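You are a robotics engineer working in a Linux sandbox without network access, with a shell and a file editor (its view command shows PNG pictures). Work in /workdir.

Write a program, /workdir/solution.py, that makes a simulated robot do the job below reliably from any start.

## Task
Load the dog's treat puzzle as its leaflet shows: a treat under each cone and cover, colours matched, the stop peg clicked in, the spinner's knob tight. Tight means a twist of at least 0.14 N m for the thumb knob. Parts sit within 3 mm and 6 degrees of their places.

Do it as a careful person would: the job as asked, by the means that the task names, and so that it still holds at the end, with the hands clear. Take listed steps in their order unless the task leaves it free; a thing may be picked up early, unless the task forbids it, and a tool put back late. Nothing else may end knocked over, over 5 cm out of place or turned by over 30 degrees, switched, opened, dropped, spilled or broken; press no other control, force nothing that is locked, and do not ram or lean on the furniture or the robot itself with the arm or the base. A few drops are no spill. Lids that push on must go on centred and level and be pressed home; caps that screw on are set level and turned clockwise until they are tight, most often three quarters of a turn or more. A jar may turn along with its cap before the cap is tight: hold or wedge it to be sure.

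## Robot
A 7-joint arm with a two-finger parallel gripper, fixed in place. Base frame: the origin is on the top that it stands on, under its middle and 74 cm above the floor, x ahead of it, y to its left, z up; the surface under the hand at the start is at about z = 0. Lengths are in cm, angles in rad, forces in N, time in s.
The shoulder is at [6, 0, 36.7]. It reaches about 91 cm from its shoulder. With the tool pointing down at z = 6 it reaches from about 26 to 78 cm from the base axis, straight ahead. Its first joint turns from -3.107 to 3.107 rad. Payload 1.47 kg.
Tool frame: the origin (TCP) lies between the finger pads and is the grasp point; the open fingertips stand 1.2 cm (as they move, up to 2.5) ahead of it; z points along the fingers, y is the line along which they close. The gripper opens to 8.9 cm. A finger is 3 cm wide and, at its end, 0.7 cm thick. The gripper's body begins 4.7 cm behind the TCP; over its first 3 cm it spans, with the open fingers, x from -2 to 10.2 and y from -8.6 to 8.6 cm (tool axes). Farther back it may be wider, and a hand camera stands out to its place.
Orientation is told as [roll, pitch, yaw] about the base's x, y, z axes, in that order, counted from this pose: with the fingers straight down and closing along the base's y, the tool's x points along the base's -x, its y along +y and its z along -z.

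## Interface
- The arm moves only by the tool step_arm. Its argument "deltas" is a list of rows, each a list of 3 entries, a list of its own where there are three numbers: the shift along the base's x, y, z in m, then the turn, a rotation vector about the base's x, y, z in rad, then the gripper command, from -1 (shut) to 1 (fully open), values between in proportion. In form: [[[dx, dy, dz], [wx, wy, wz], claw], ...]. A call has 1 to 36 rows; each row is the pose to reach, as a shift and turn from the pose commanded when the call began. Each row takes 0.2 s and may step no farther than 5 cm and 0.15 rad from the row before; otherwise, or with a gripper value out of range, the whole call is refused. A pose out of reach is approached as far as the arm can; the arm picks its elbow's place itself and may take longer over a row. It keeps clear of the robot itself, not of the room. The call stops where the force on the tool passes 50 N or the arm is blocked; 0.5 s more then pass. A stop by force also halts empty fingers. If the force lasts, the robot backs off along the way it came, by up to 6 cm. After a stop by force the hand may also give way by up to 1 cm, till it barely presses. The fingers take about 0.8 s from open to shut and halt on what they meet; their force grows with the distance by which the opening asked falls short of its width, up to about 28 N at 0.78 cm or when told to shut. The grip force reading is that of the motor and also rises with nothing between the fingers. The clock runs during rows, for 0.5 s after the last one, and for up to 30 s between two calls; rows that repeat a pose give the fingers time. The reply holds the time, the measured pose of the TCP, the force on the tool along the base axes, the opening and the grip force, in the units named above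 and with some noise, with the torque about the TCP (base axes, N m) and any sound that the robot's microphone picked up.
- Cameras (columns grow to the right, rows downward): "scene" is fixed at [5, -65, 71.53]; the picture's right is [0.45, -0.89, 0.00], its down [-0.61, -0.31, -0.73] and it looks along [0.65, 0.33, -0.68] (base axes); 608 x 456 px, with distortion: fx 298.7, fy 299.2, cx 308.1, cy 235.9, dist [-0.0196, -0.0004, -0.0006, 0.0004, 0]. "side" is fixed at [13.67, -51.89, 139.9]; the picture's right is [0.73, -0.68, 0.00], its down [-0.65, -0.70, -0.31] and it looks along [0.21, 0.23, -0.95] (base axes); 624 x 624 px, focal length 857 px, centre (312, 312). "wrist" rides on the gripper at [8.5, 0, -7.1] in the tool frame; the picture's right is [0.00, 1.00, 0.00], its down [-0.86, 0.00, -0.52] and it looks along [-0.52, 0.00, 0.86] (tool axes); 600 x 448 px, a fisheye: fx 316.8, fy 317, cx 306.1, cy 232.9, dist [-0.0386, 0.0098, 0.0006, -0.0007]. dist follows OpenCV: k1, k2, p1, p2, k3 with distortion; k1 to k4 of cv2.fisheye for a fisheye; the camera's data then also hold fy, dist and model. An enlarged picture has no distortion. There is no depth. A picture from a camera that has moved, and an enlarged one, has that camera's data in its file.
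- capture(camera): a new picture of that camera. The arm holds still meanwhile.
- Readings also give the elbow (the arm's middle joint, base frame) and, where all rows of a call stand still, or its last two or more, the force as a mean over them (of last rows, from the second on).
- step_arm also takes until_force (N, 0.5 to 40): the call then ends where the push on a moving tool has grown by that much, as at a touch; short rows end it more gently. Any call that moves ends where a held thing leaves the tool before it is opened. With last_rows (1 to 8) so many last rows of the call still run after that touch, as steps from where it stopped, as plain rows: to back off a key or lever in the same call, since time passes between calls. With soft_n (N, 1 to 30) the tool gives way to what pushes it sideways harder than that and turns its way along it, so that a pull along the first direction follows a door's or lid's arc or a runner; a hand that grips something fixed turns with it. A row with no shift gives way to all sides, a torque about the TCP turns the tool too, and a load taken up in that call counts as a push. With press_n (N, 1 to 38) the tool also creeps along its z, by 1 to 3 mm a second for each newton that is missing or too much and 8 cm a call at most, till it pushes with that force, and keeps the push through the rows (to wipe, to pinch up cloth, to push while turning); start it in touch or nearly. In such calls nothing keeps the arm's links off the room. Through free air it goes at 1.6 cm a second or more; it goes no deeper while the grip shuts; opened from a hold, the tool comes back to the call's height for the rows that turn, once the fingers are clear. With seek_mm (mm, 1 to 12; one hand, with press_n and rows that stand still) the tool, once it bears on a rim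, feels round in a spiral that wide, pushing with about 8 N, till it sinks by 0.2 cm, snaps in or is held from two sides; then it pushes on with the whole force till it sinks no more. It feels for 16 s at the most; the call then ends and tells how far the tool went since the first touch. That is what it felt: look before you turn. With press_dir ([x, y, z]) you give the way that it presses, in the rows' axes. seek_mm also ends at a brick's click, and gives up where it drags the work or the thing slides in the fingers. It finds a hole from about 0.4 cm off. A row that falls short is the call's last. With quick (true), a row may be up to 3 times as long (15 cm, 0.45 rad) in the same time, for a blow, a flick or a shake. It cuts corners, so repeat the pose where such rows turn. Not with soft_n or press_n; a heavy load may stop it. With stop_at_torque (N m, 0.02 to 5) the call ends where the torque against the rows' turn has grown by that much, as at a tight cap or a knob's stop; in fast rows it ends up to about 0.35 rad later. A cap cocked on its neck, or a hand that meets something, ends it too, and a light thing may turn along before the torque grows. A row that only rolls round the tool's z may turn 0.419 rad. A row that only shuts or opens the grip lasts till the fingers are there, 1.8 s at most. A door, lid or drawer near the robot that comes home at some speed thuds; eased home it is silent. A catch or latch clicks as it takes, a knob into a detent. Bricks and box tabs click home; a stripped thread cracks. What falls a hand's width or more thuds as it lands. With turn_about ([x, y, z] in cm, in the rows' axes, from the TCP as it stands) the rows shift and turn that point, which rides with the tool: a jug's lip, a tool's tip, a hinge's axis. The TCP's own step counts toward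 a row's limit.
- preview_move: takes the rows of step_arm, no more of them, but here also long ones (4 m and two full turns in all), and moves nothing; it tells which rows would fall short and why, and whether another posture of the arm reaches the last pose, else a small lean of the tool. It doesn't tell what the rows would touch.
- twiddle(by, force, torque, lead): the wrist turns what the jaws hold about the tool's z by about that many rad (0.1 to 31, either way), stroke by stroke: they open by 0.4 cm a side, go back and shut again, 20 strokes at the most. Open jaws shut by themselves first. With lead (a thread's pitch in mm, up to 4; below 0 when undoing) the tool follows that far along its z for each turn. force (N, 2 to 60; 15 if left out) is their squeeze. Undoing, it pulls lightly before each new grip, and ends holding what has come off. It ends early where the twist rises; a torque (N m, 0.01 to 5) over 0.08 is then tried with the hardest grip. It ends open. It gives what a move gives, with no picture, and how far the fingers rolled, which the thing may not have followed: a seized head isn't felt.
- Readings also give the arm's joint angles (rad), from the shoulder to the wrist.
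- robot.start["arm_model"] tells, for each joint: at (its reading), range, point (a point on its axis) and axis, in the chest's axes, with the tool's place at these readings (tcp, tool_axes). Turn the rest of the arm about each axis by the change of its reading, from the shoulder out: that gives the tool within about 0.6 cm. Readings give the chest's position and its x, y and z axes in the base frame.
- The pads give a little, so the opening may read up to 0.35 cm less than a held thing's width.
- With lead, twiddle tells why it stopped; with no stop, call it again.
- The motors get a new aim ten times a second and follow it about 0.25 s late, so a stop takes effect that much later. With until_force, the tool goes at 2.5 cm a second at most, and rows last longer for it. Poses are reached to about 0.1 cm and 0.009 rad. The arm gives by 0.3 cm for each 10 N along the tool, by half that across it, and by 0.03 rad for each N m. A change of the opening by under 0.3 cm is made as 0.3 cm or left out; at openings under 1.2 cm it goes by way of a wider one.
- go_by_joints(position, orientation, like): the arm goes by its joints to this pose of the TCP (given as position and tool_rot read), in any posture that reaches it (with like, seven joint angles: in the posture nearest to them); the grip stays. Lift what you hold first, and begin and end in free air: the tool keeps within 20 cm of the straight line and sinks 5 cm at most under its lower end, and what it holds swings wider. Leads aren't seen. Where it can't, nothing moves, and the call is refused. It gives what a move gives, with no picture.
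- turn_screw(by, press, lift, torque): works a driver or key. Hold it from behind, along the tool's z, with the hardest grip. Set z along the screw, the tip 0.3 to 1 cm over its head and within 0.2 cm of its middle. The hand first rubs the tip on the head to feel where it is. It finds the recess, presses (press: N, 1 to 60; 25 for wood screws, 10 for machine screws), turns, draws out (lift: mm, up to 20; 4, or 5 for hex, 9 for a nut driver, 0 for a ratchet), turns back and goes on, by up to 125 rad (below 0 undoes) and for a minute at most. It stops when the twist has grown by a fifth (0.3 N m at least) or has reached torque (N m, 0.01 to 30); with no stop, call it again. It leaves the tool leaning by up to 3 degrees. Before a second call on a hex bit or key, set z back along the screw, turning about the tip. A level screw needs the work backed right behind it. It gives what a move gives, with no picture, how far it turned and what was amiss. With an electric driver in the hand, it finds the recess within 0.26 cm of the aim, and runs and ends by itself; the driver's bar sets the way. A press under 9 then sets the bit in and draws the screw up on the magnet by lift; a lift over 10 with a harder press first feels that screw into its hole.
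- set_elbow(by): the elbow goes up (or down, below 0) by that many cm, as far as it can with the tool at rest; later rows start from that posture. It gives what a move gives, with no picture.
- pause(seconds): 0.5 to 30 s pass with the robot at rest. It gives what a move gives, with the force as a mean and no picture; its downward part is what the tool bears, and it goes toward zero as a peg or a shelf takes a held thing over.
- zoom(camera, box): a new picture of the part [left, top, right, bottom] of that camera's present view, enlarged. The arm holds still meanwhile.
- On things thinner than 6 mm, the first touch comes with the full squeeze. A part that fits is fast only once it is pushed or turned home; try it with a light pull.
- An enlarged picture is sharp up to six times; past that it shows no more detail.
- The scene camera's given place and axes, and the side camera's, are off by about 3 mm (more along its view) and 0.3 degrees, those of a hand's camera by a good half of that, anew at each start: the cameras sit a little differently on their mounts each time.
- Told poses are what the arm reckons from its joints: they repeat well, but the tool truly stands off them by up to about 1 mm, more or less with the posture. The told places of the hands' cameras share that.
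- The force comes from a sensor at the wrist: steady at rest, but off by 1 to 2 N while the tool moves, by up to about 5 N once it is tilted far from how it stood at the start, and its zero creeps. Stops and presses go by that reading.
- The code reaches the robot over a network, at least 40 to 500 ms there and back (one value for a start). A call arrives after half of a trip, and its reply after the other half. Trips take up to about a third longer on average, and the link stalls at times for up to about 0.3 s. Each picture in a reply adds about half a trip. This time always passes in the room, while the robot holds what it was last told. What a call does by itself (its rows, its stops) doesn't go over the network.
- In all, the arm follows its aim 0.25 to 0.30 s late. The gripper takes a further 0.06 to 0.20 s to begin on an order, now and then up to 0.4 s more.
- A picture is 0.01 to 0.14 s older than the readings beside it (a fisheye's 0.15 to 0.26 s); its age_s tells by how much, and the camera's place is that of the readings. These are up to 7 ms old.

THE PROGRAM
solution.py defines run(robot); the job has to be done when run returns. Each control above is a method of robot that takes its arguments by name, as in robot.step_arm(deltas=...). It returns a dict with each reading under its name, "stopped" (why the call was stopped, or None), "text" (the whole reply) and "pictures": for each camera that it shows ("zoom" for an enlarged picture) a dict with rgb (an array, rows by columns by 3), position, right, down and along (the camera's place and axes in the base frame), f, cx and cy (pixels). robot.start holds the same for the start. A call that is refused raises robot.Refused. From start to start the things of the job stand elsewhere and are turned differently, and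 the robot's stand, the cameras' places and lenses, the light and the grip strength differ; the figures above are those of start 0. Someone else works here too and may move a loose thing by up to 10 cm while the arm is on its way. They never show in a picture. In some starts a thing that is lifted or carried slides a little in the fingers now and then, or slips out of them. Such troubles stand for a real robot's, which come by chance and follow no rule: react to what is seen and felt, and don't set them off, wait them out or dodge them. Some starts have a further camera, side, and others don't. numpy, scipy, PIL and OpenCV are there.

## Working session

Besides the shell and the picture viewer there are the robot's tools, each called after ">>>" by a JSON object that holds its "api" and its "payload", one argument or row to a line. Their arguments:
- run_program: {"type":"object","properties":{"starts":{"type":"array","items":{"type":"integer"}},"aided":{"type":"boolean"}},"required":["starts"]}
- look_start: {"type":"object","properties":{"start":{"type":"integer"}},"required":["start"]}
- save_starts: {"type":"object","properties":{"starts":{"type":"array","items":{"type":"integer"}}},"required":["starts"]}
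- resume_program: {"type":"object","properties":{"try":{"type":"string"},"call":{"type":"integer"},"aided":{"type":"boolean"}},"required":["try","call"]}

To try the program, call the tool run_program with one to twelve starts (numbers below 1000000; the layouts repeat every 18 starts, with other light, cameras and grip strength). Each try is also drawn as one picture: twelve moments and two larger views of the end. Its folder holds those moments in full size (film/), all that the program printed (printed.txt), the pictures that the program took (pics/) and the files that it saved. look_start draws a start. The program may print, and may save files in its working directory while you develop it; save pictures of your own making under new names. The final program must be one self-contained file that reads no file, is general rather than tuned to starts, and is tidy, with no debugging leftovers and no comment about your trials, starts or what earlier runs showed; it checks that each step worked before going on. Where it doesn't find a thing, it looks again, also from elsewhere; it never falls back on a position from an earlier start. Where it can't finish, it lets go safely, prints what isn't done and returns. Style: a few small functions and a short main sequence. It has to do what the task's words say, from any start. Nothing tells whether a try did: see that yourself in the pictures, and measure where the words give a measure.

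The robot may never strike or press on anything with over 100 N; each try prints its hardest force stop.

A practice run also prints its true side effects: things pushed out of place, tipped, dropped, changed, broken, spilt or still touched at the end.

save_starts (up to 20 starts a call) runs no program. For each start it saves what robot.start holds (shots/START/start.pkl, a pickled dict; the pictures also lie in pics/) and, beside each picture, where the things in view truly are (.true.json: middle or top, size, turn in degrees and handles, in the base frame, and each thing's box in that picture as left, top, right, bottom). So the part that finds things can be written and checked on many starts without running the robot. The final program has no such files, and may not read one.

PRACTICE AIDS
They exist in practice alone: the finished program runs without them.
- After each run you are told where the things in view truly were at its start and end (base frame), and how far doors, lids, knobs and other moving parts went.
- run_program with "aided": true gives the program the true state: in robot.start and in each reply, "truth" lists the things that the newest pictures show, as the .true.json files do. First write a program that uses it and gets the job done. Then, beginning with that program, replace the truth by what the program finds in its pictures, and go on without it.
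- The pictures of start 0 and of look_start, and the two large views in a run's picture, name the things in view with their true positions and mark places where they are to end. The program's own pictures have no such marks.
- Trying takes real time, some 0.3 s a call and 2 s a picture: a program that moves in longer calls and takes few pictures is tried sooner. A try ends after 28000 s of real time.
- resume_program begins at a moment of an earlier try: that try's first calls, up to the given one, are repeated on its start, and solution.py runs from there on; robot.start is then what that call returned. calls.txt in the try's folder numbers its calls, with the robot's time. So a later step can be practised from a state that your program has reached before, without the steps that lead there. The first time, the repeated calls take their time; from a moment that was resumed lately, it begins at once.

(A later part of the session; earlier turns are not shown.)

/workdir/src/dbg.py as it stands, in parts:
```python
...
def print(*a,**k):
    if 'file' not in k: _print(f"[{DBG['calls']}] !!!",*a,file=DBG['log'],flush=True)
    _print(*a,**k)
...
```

View /tmp/ends.png

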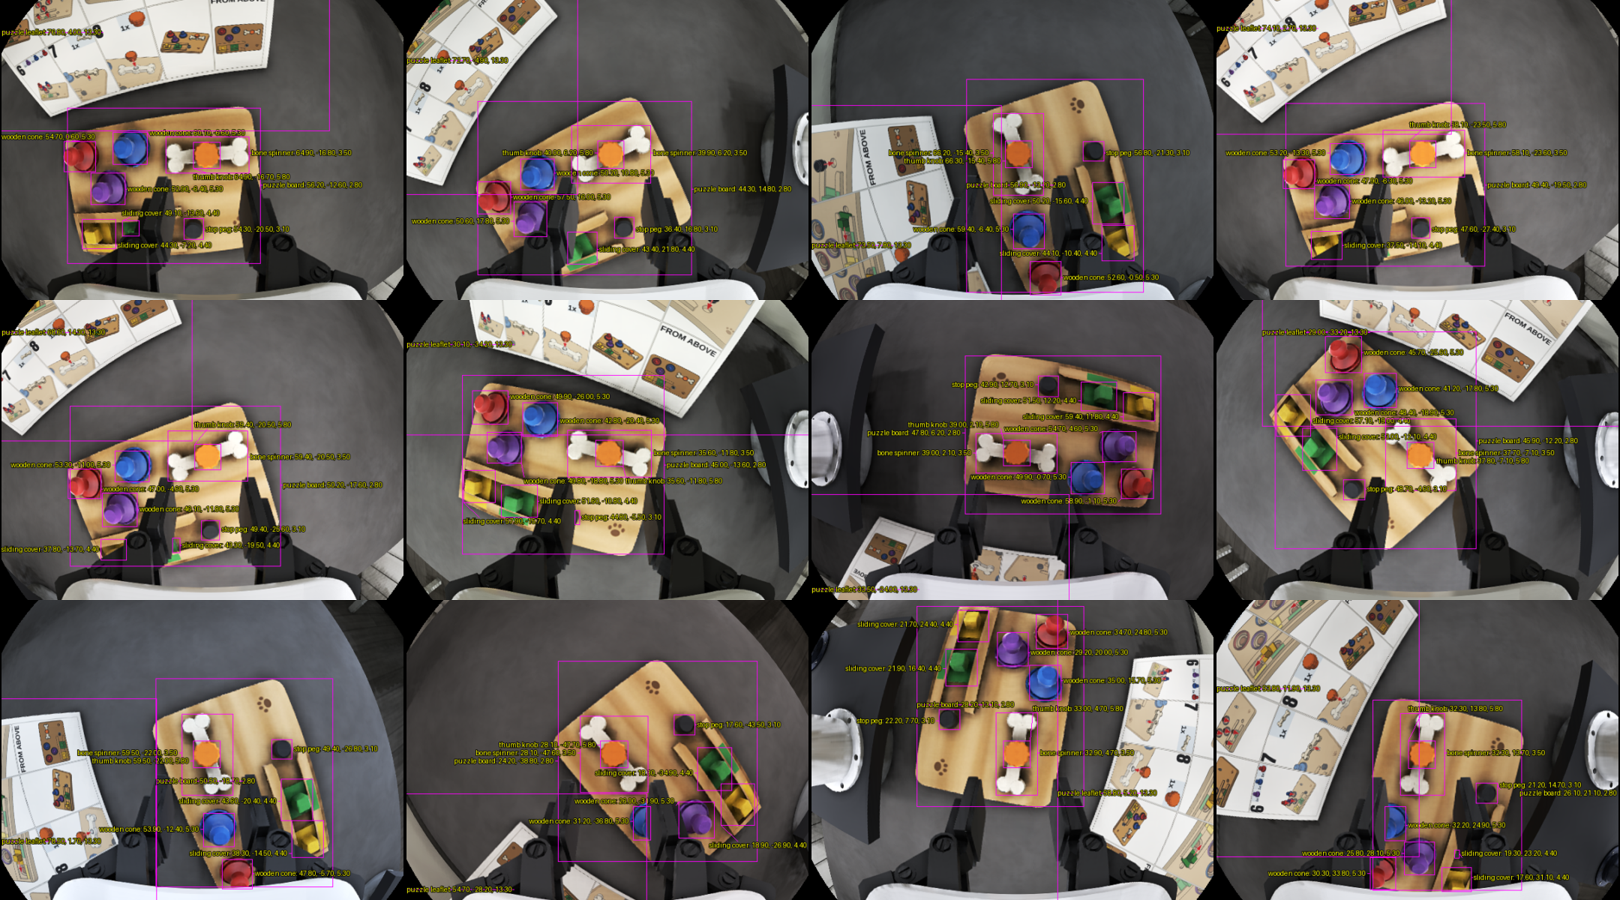

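```bash
cd /workdir; cat > tools/t_calls.py <<'E'
import sys,glob,json
for d in sorted(glob.glob('/workdir/runs/05[89]_*')):
    pics=sorted(glob.glob(d+'/pics/*wrist.png')); print(d[-3:],len(pics),end=' | ')
E
python tools/t_calls.py; echo; ls runs/059_start124/pics | grep wrist.png | tr '\n' ' '; echo; head -c 600 runs/059_start124/pics/$(ls runs/059_start124/pics | grep wrist.json | sed -n 20p)
```

```text
112 66 | 113 62 | 114 72 | 115 57 | 116 58 | 117 66 | 118 67 | 119 63 | 120 59 | 121 64 | 122 56 | 124 69 | 
000_wrist.png 005_wrist.png 009_wrist.png 013_wrist.png 016_wrist.png 019_wrist.png 022_wrist.png 026_wrist.png 034_wrist.png 042_wrist.png 046_wrist.png 054_wrist.png 064_wrist.png 082_wrist.png 099_wrist.png 103_wrist.png 110_wrist.png 117_wrist.png 120_wrist.png 127_wrist.png 134_wrist.png 139_wrist.png 146_wrist.png 152_wrist.png 156_wrist.png 163_wrist.png 170_wrist.png 181_wrist.png 184_wrist.png 193_wrist.png 197_wrist.png 201_wrist.png 203_wrist.png 205_wrist.png 208_wrist.png 211_wrist.png 218_wrist.png 225_wrist.png 235_wrist.png 239_wrist.png 246_wrist.png 267_wrist.png 271_wrist.png 277_wrist.png 297_wrist.png 300_wrist.png 307_wrist.png 322_wrist.png 325_wrist.png 331_wrist.png 350_wrist.png 354_wrist.png 362_wrist.png 365_wrist.png 367_wrist.png 371_wrist.png 378_wrist.png 394_wrist.png 397_wrist.png 403_wrist.png 429_wrist.png 434_wrist.png 437_wrist.png 439_wrist.png 441_wrist.png 444_wrist.png 446_wrist.png 448_wrist.png 451_wrist.png 
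{"position": [38.48, 30.84, 16.6], "right": [0.6725, -0.74, 0.0105], "down": [-0.6358, -0.5704, 0.52], "along": [-0.3789, -0.3564, -0.8541], "f": 316.8, "cx": 306.1, "cy": 232.9, "fy": 317.0, "dist": [-0.0386, 0.0098, 0.0006, -0.0007], "model": "fisheye", "age_s": 0.154}
```

```bash
cd /workdir; python - <<'E'
from PIL import Image, ImageDraw
import glob,os
def row(d,sel):
    P=sorted(glob.glob(f'/workdir/runs/{d}/pics/*wrist.png')); return [P[k] for k in sel]
rows=[row('059_start124',range(20,32)),row('058_start117',range(-18,-12)),row('059_start118',range(-18,-12)),row('058_start114',range(36,48))]
fs=[f for r in rows for f in r]; W,H=270,202
M=Image.new('RGB',(W*6,H*((len(fs)+5)//6)))
for k,f in enumerate(fs):
    im=Image.open(f).convert('RGB').crop((100,70,500,370)).resize((W,H)); ImageDraw.Draw(im).text((3,3),f.split('/')[3][-3:]+' '+os.path.basename(f)[:3],fill='yellow'); M.paste(im,(W*(k%6),H*(k//6)))
M.save('/tmp/troubles.png')
E
```

```text
(no output)
```

View /tmp/troubles.png

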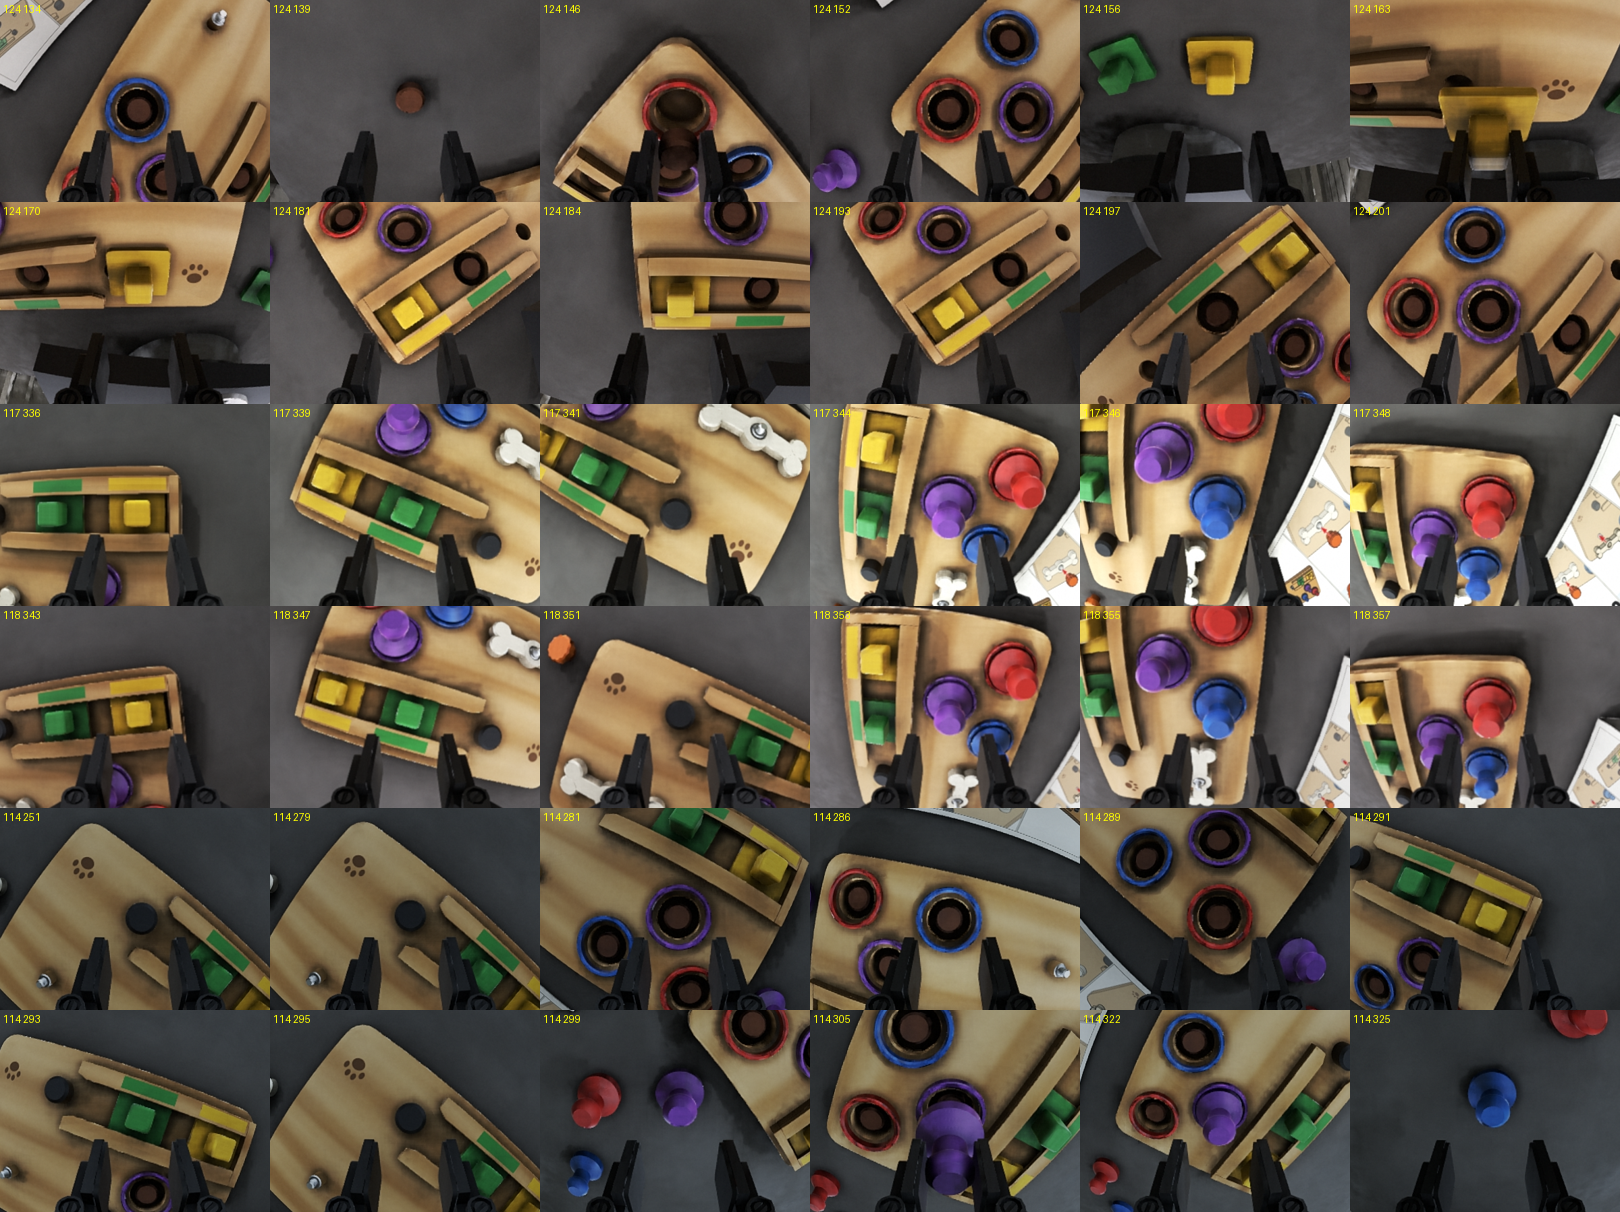

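```bash
cd /workdir; python - <<'E'
from PIL import Image, ImageDraw
import glob,os
fs=[]
for d in sorted(glob.glob('/workdir/runs/05[89]_*')):
    C=[l.split() for l in open(d+'/calls.txt') if l.split()[0].isdigit()]; P=sorted(glob.glob(d+'/pics/*wrist.png'))[1:]
    caps=[k for k,c in enumerate(C) if c[3]=='capture']
    hits=[j for j in range(9,len(caps)) if caps[j]-caps[j-2]<=9 and j+1<len(caps) and not (caps[j+1]-caps[j]<=4 and j>len(caps)-9)]
    print(d[-3:],len(caps),len(P),[(C[caps[j]][0],round(float(C[caps[j]+1][1])-float(C[caps[j]][1]))) for j in hits if j<len(caps)-9])
for d in ('058_start117','059_start118'):
    P=sorted(glob.glob(f'/workdir/runs/{d}/pics/*wrist.png')); fs+=P[-24:-18]
W,H=270,202
M=Image.new('RGB',(W*6,H*2))
for k,f in enumerate(fs):
    im=Image.open(f).convert('RGB').crop((100,70,500,370)).resize((W,H)); ImageDraw.Draw(im).text((3,3),f.split('/')[3][-3:]+' '+os.path.basename(f)[:3],fill='yellow'); M.paste(im,(W*(k%6),H*(k//6)))
M.save('/tmp/spin.png')
# every hover/place picture of each run, small
for n,ds in enumerate((sorted(glob.glob('/workdir/runs/058_*')),sorted(glob.glob('/workdir/runs/059_*')))):
    w,h=76,62; M=Image.new('RGB',(w*26,h*3*len(ds)+6*len(ds)),'white')
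    for r,d in enumerate(ds):
        for k,f in enumerate(sorted(glob.glob(d+'/pics/*wrist.png'))[7:]):
            M.paste(Image.open(f).convert('RGB').crop((170,130,440,370)).resize((w,h)),(w*(k%26),r*(3*h+6)+h*(k//26)))
    M.save(f'/tmp/all{n}.png')
E
```

```text
112 65 65 [('54', 9), ('57', 2), ('63', 2), ('145', 2), ('151', 1), ('177', 2), ('201', 2), ('238', 2), ('257', 2), ('263', 2), ('283', 2), ('302', 1), ('324', 1)]
113 61 61 [('30', 10), ('33', 1), ('39', 1), ('48', 1), ('54', 1), ('63', 1), ('69', 1), ('78', 1), ('84', 1), ('234', 1), ('253', 1), ('271', 1)]
114 71 71 [('28', 1), ('93', 1), ('99', 2), ('108', 2), ('114', 2), ('123', 2), ('129', 1), ('155', 2), ('180', 1), ('244', 5), ('247', 2), ('249', 2), ('251', 2), ('253', 2), ('256', 2), ('262', 1), ('287', 2), ('307', 2), ('335', 14), ('338', 2), ('344', 2)]
115 56 56 [('40', 1), ('49', 2), ('55', 2), ('80', 2), ('86', 2), ('95', 2), ('101', 1), ('127', 2), ('151', 2), ('245', 2), ('268', 2), ('286', 2), ('308', 1)]
116 57 57 [('79', 1), ('85', 1), ('94', 1), ('100', 1), ('109', 1), ('115', 1), ('141', 1), ('165', 1), ('198', 1), ('216', 1), ('236', 1), ('254', 1)]
117 65 65 [('39', 2), ('66', 2), ('82', 2), ('108', 2), ('149', 2), ('207', 2), ('225', 2), ('242', 2), ('266', 2), ('294', 2), ('296', 4), ('298', 2), ('300', 2), ('302', 4), ('304', 2), ('307', 2), ('313', 2)]
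118 66 66 [('45', 2), ('72', 2), ('81', 2), ('87', 2), ('113', 2), ('155', 2), ('210', 2), ('229', 2), ('246', 2), ('302', 6), ('306', 5), ('308', 2), ('310', 2), ('312', 4), ('314', 2), ('319', 2)]
119 62 62 [('37', 2), ('43', 2), ('91', 2), ('128', 2), ('137', 2), ('143', 2), ('184', 2), ('208', 2), ('241', 2), ('261', 2), ('289', 2)]
120 58 58 [('86', 2), ('113', 2), ('155', 2), ('180', 2), ('219', 2), ('246', 2), ('266', 2), ('288', 2)]
121 63 63 [('108', 1), ('114', 1), ('153', 1), ('187', 13), ('190', 1), ('196', 1), ('221', 2), ('324', 1), ('350', 1)]
122 55 55 [('33', 1), ('49', 1), ('55', 1), ('64', 1), ('70', 1), ('95', 2), ('101', 2), ('126', 1), ('150', 1), ('179', 1), ('208', 2), ('226', 1), ('272', 2)]
124 68 68 [('34', 2), ('40', 2), ('83', 2), ('92', 2), ('98', 2), ('123', 2), ('129', 2), ('163', 2), ('165', 3), ('167', 3), ('169', 2), ('172', 2), ('178', 2), ('233', 2), ('261', 2), ('284', 2), ('318', 16), ('321', 2), ('352', 2)]
```

View /tmp/spin.png

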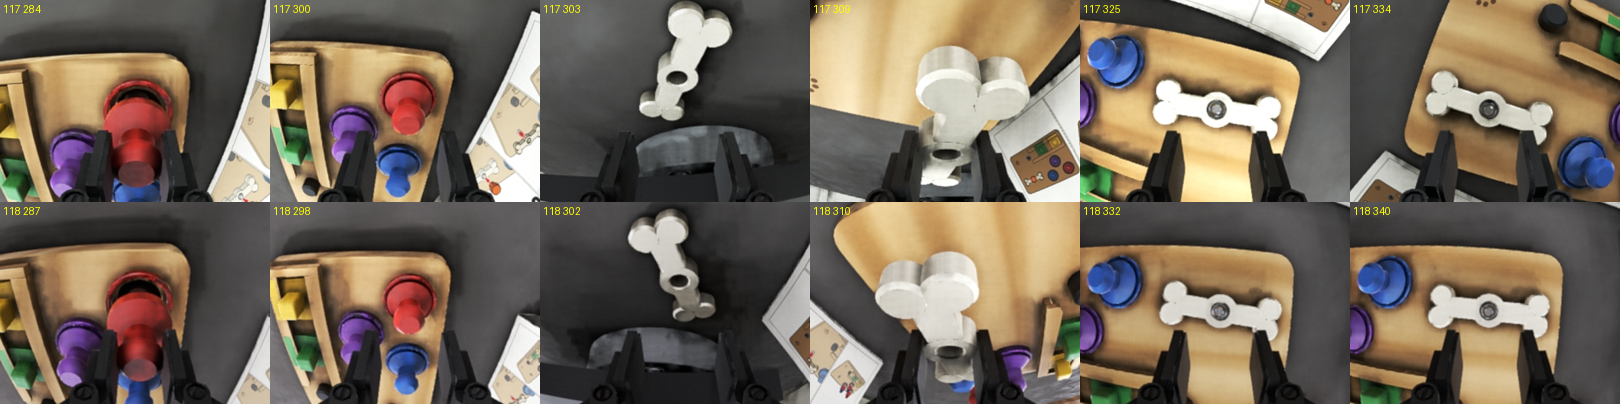

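View /tmp/all0.png

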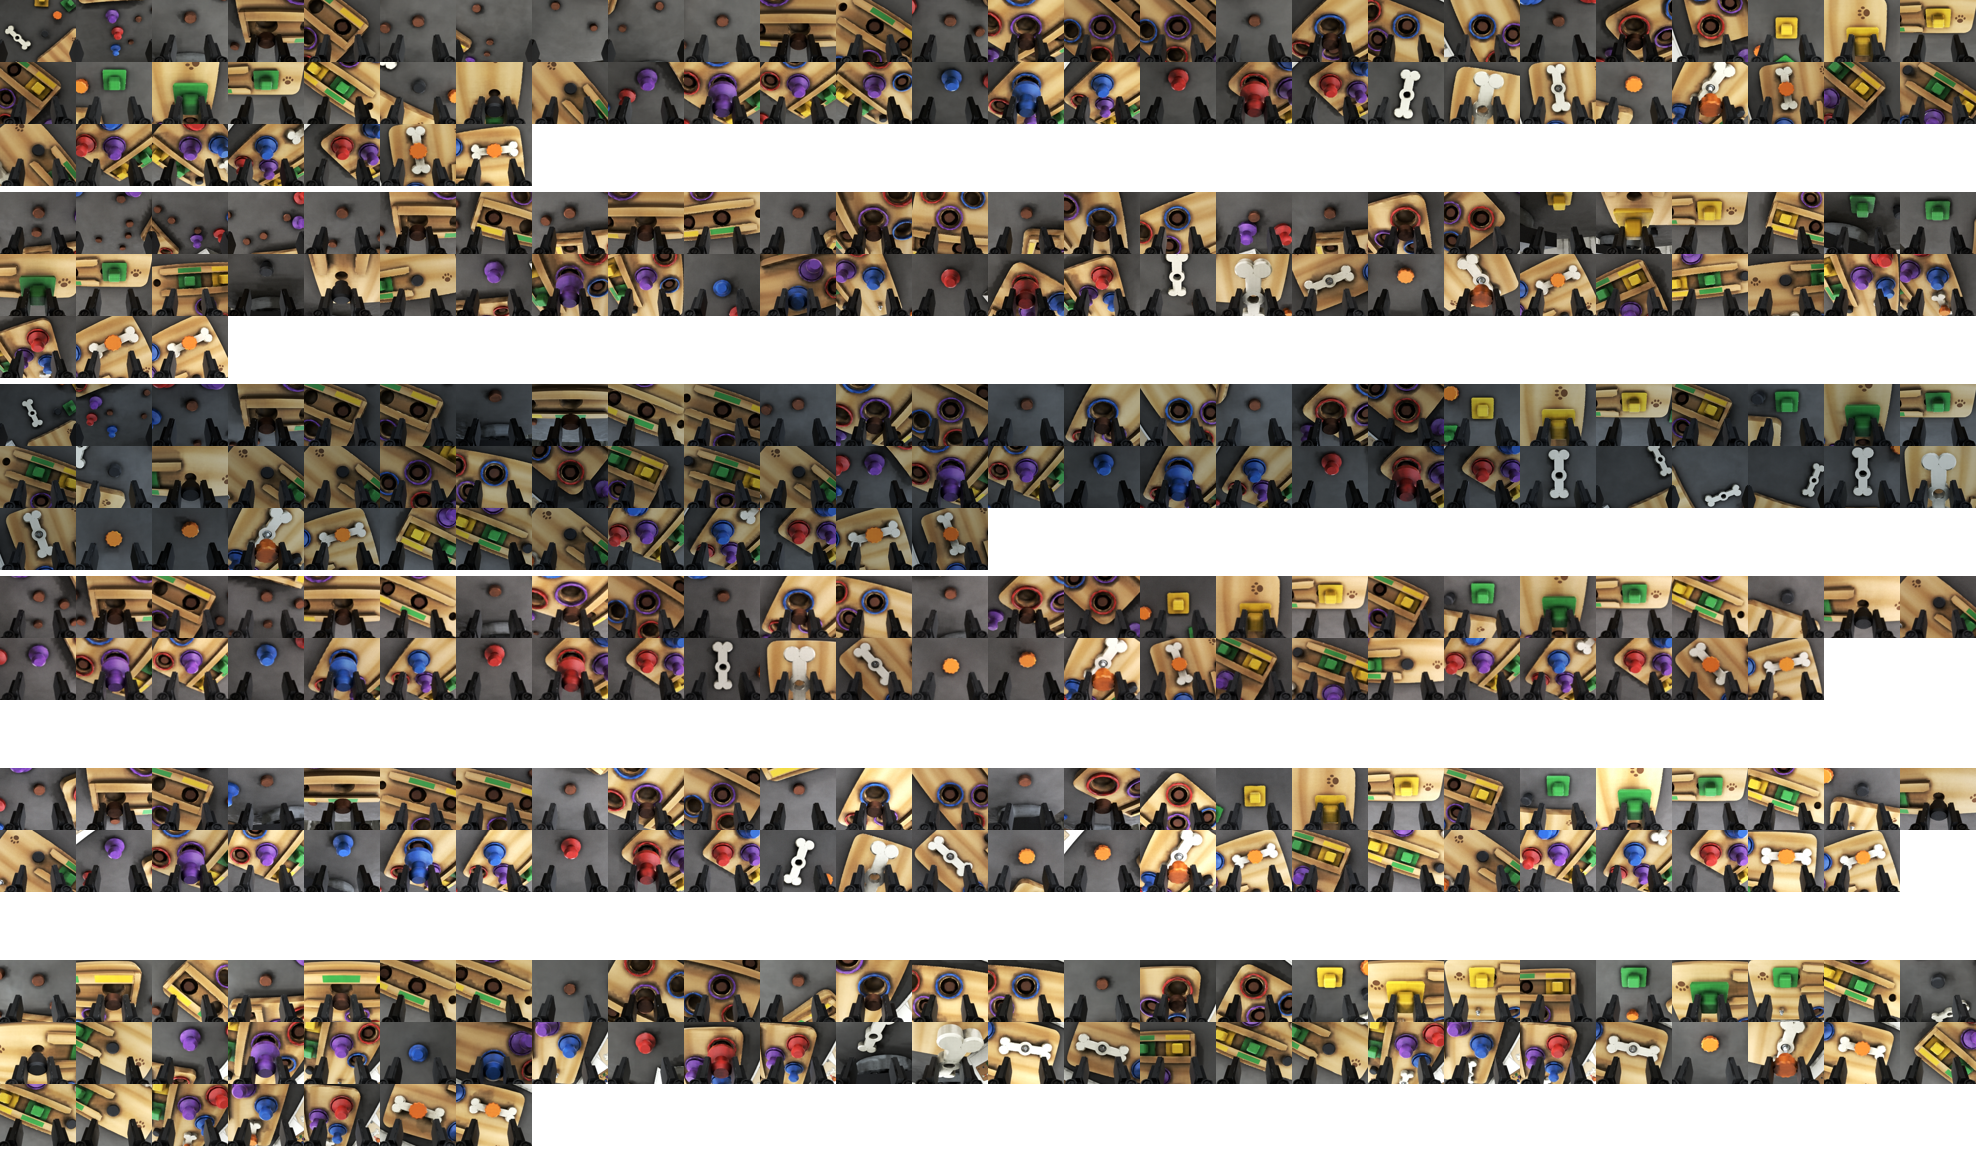

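View /tmp/all1.png

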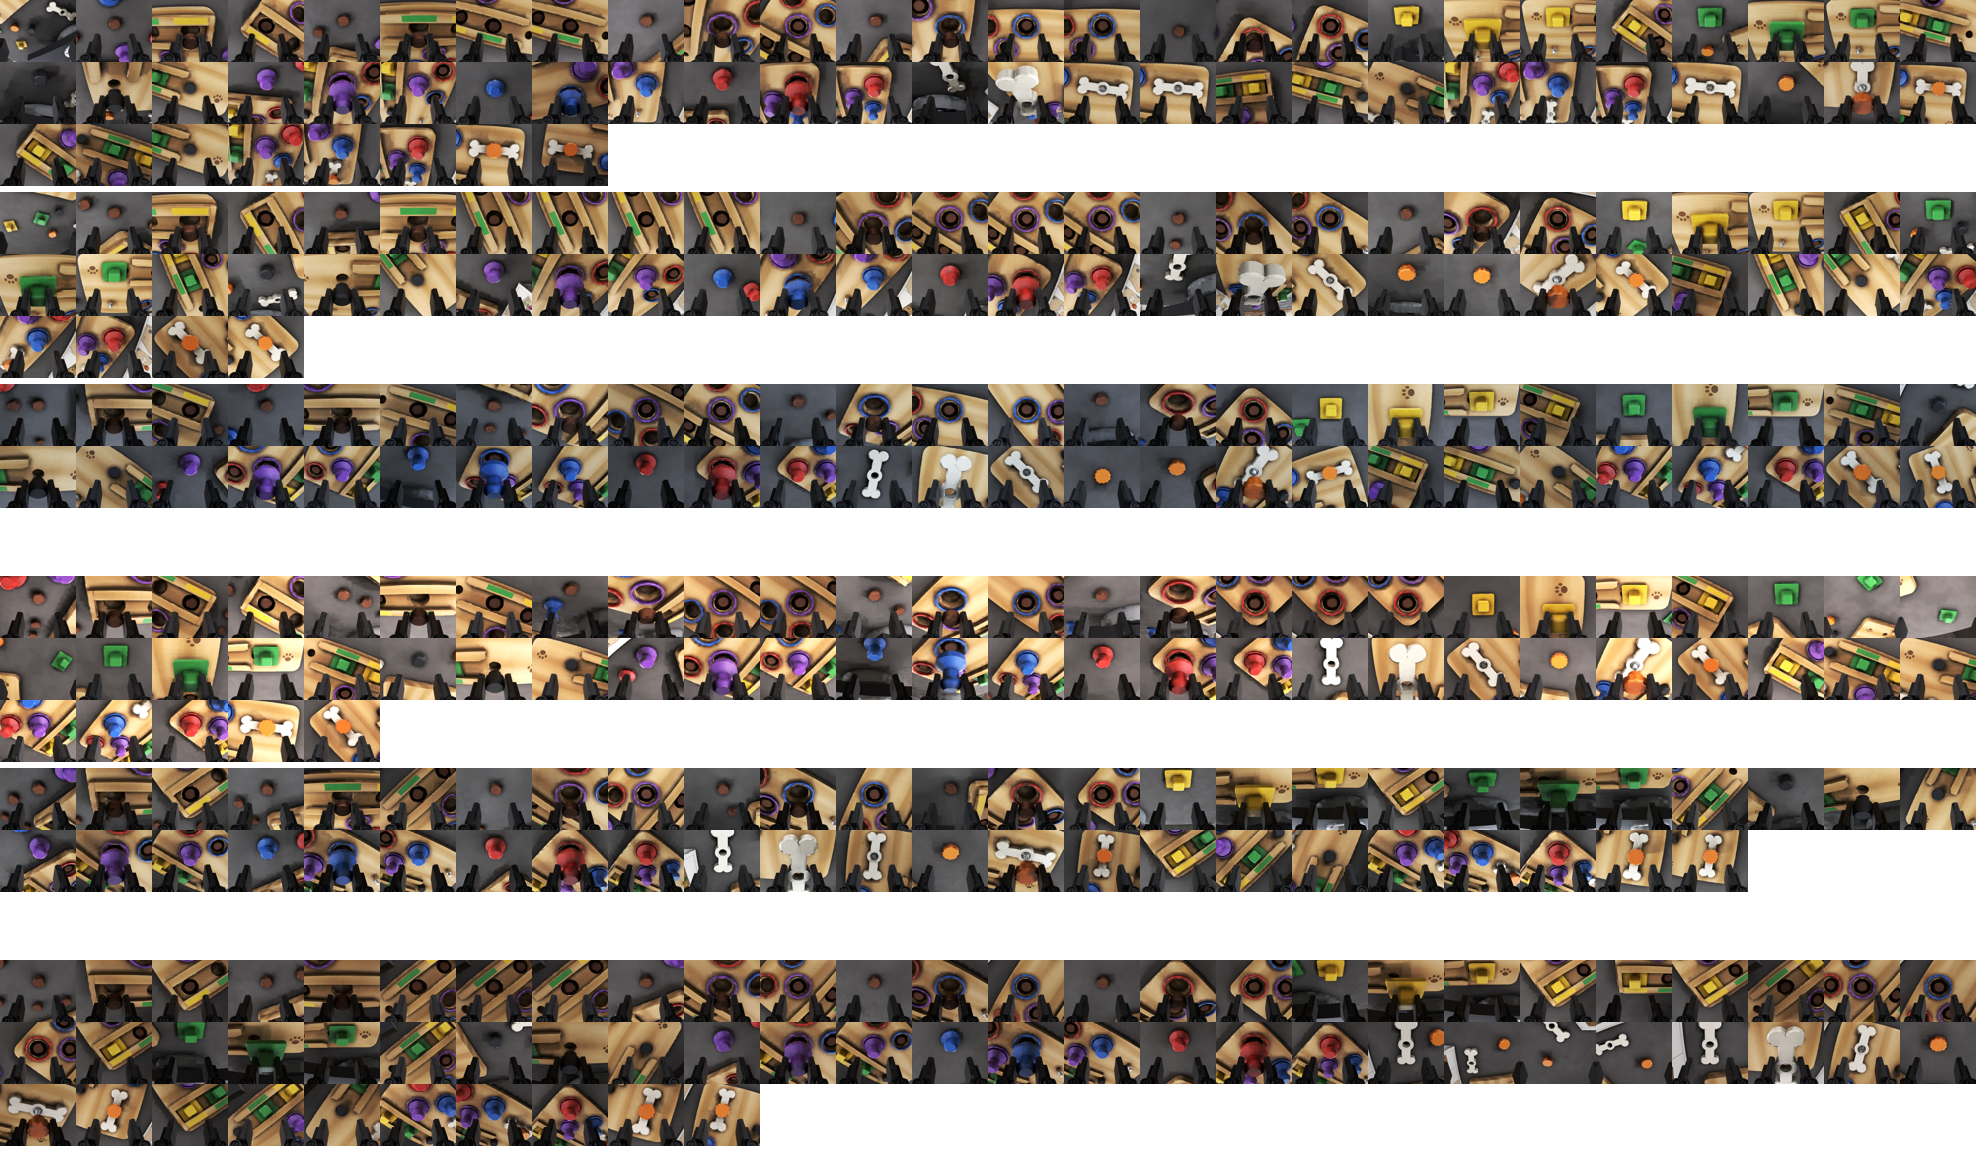

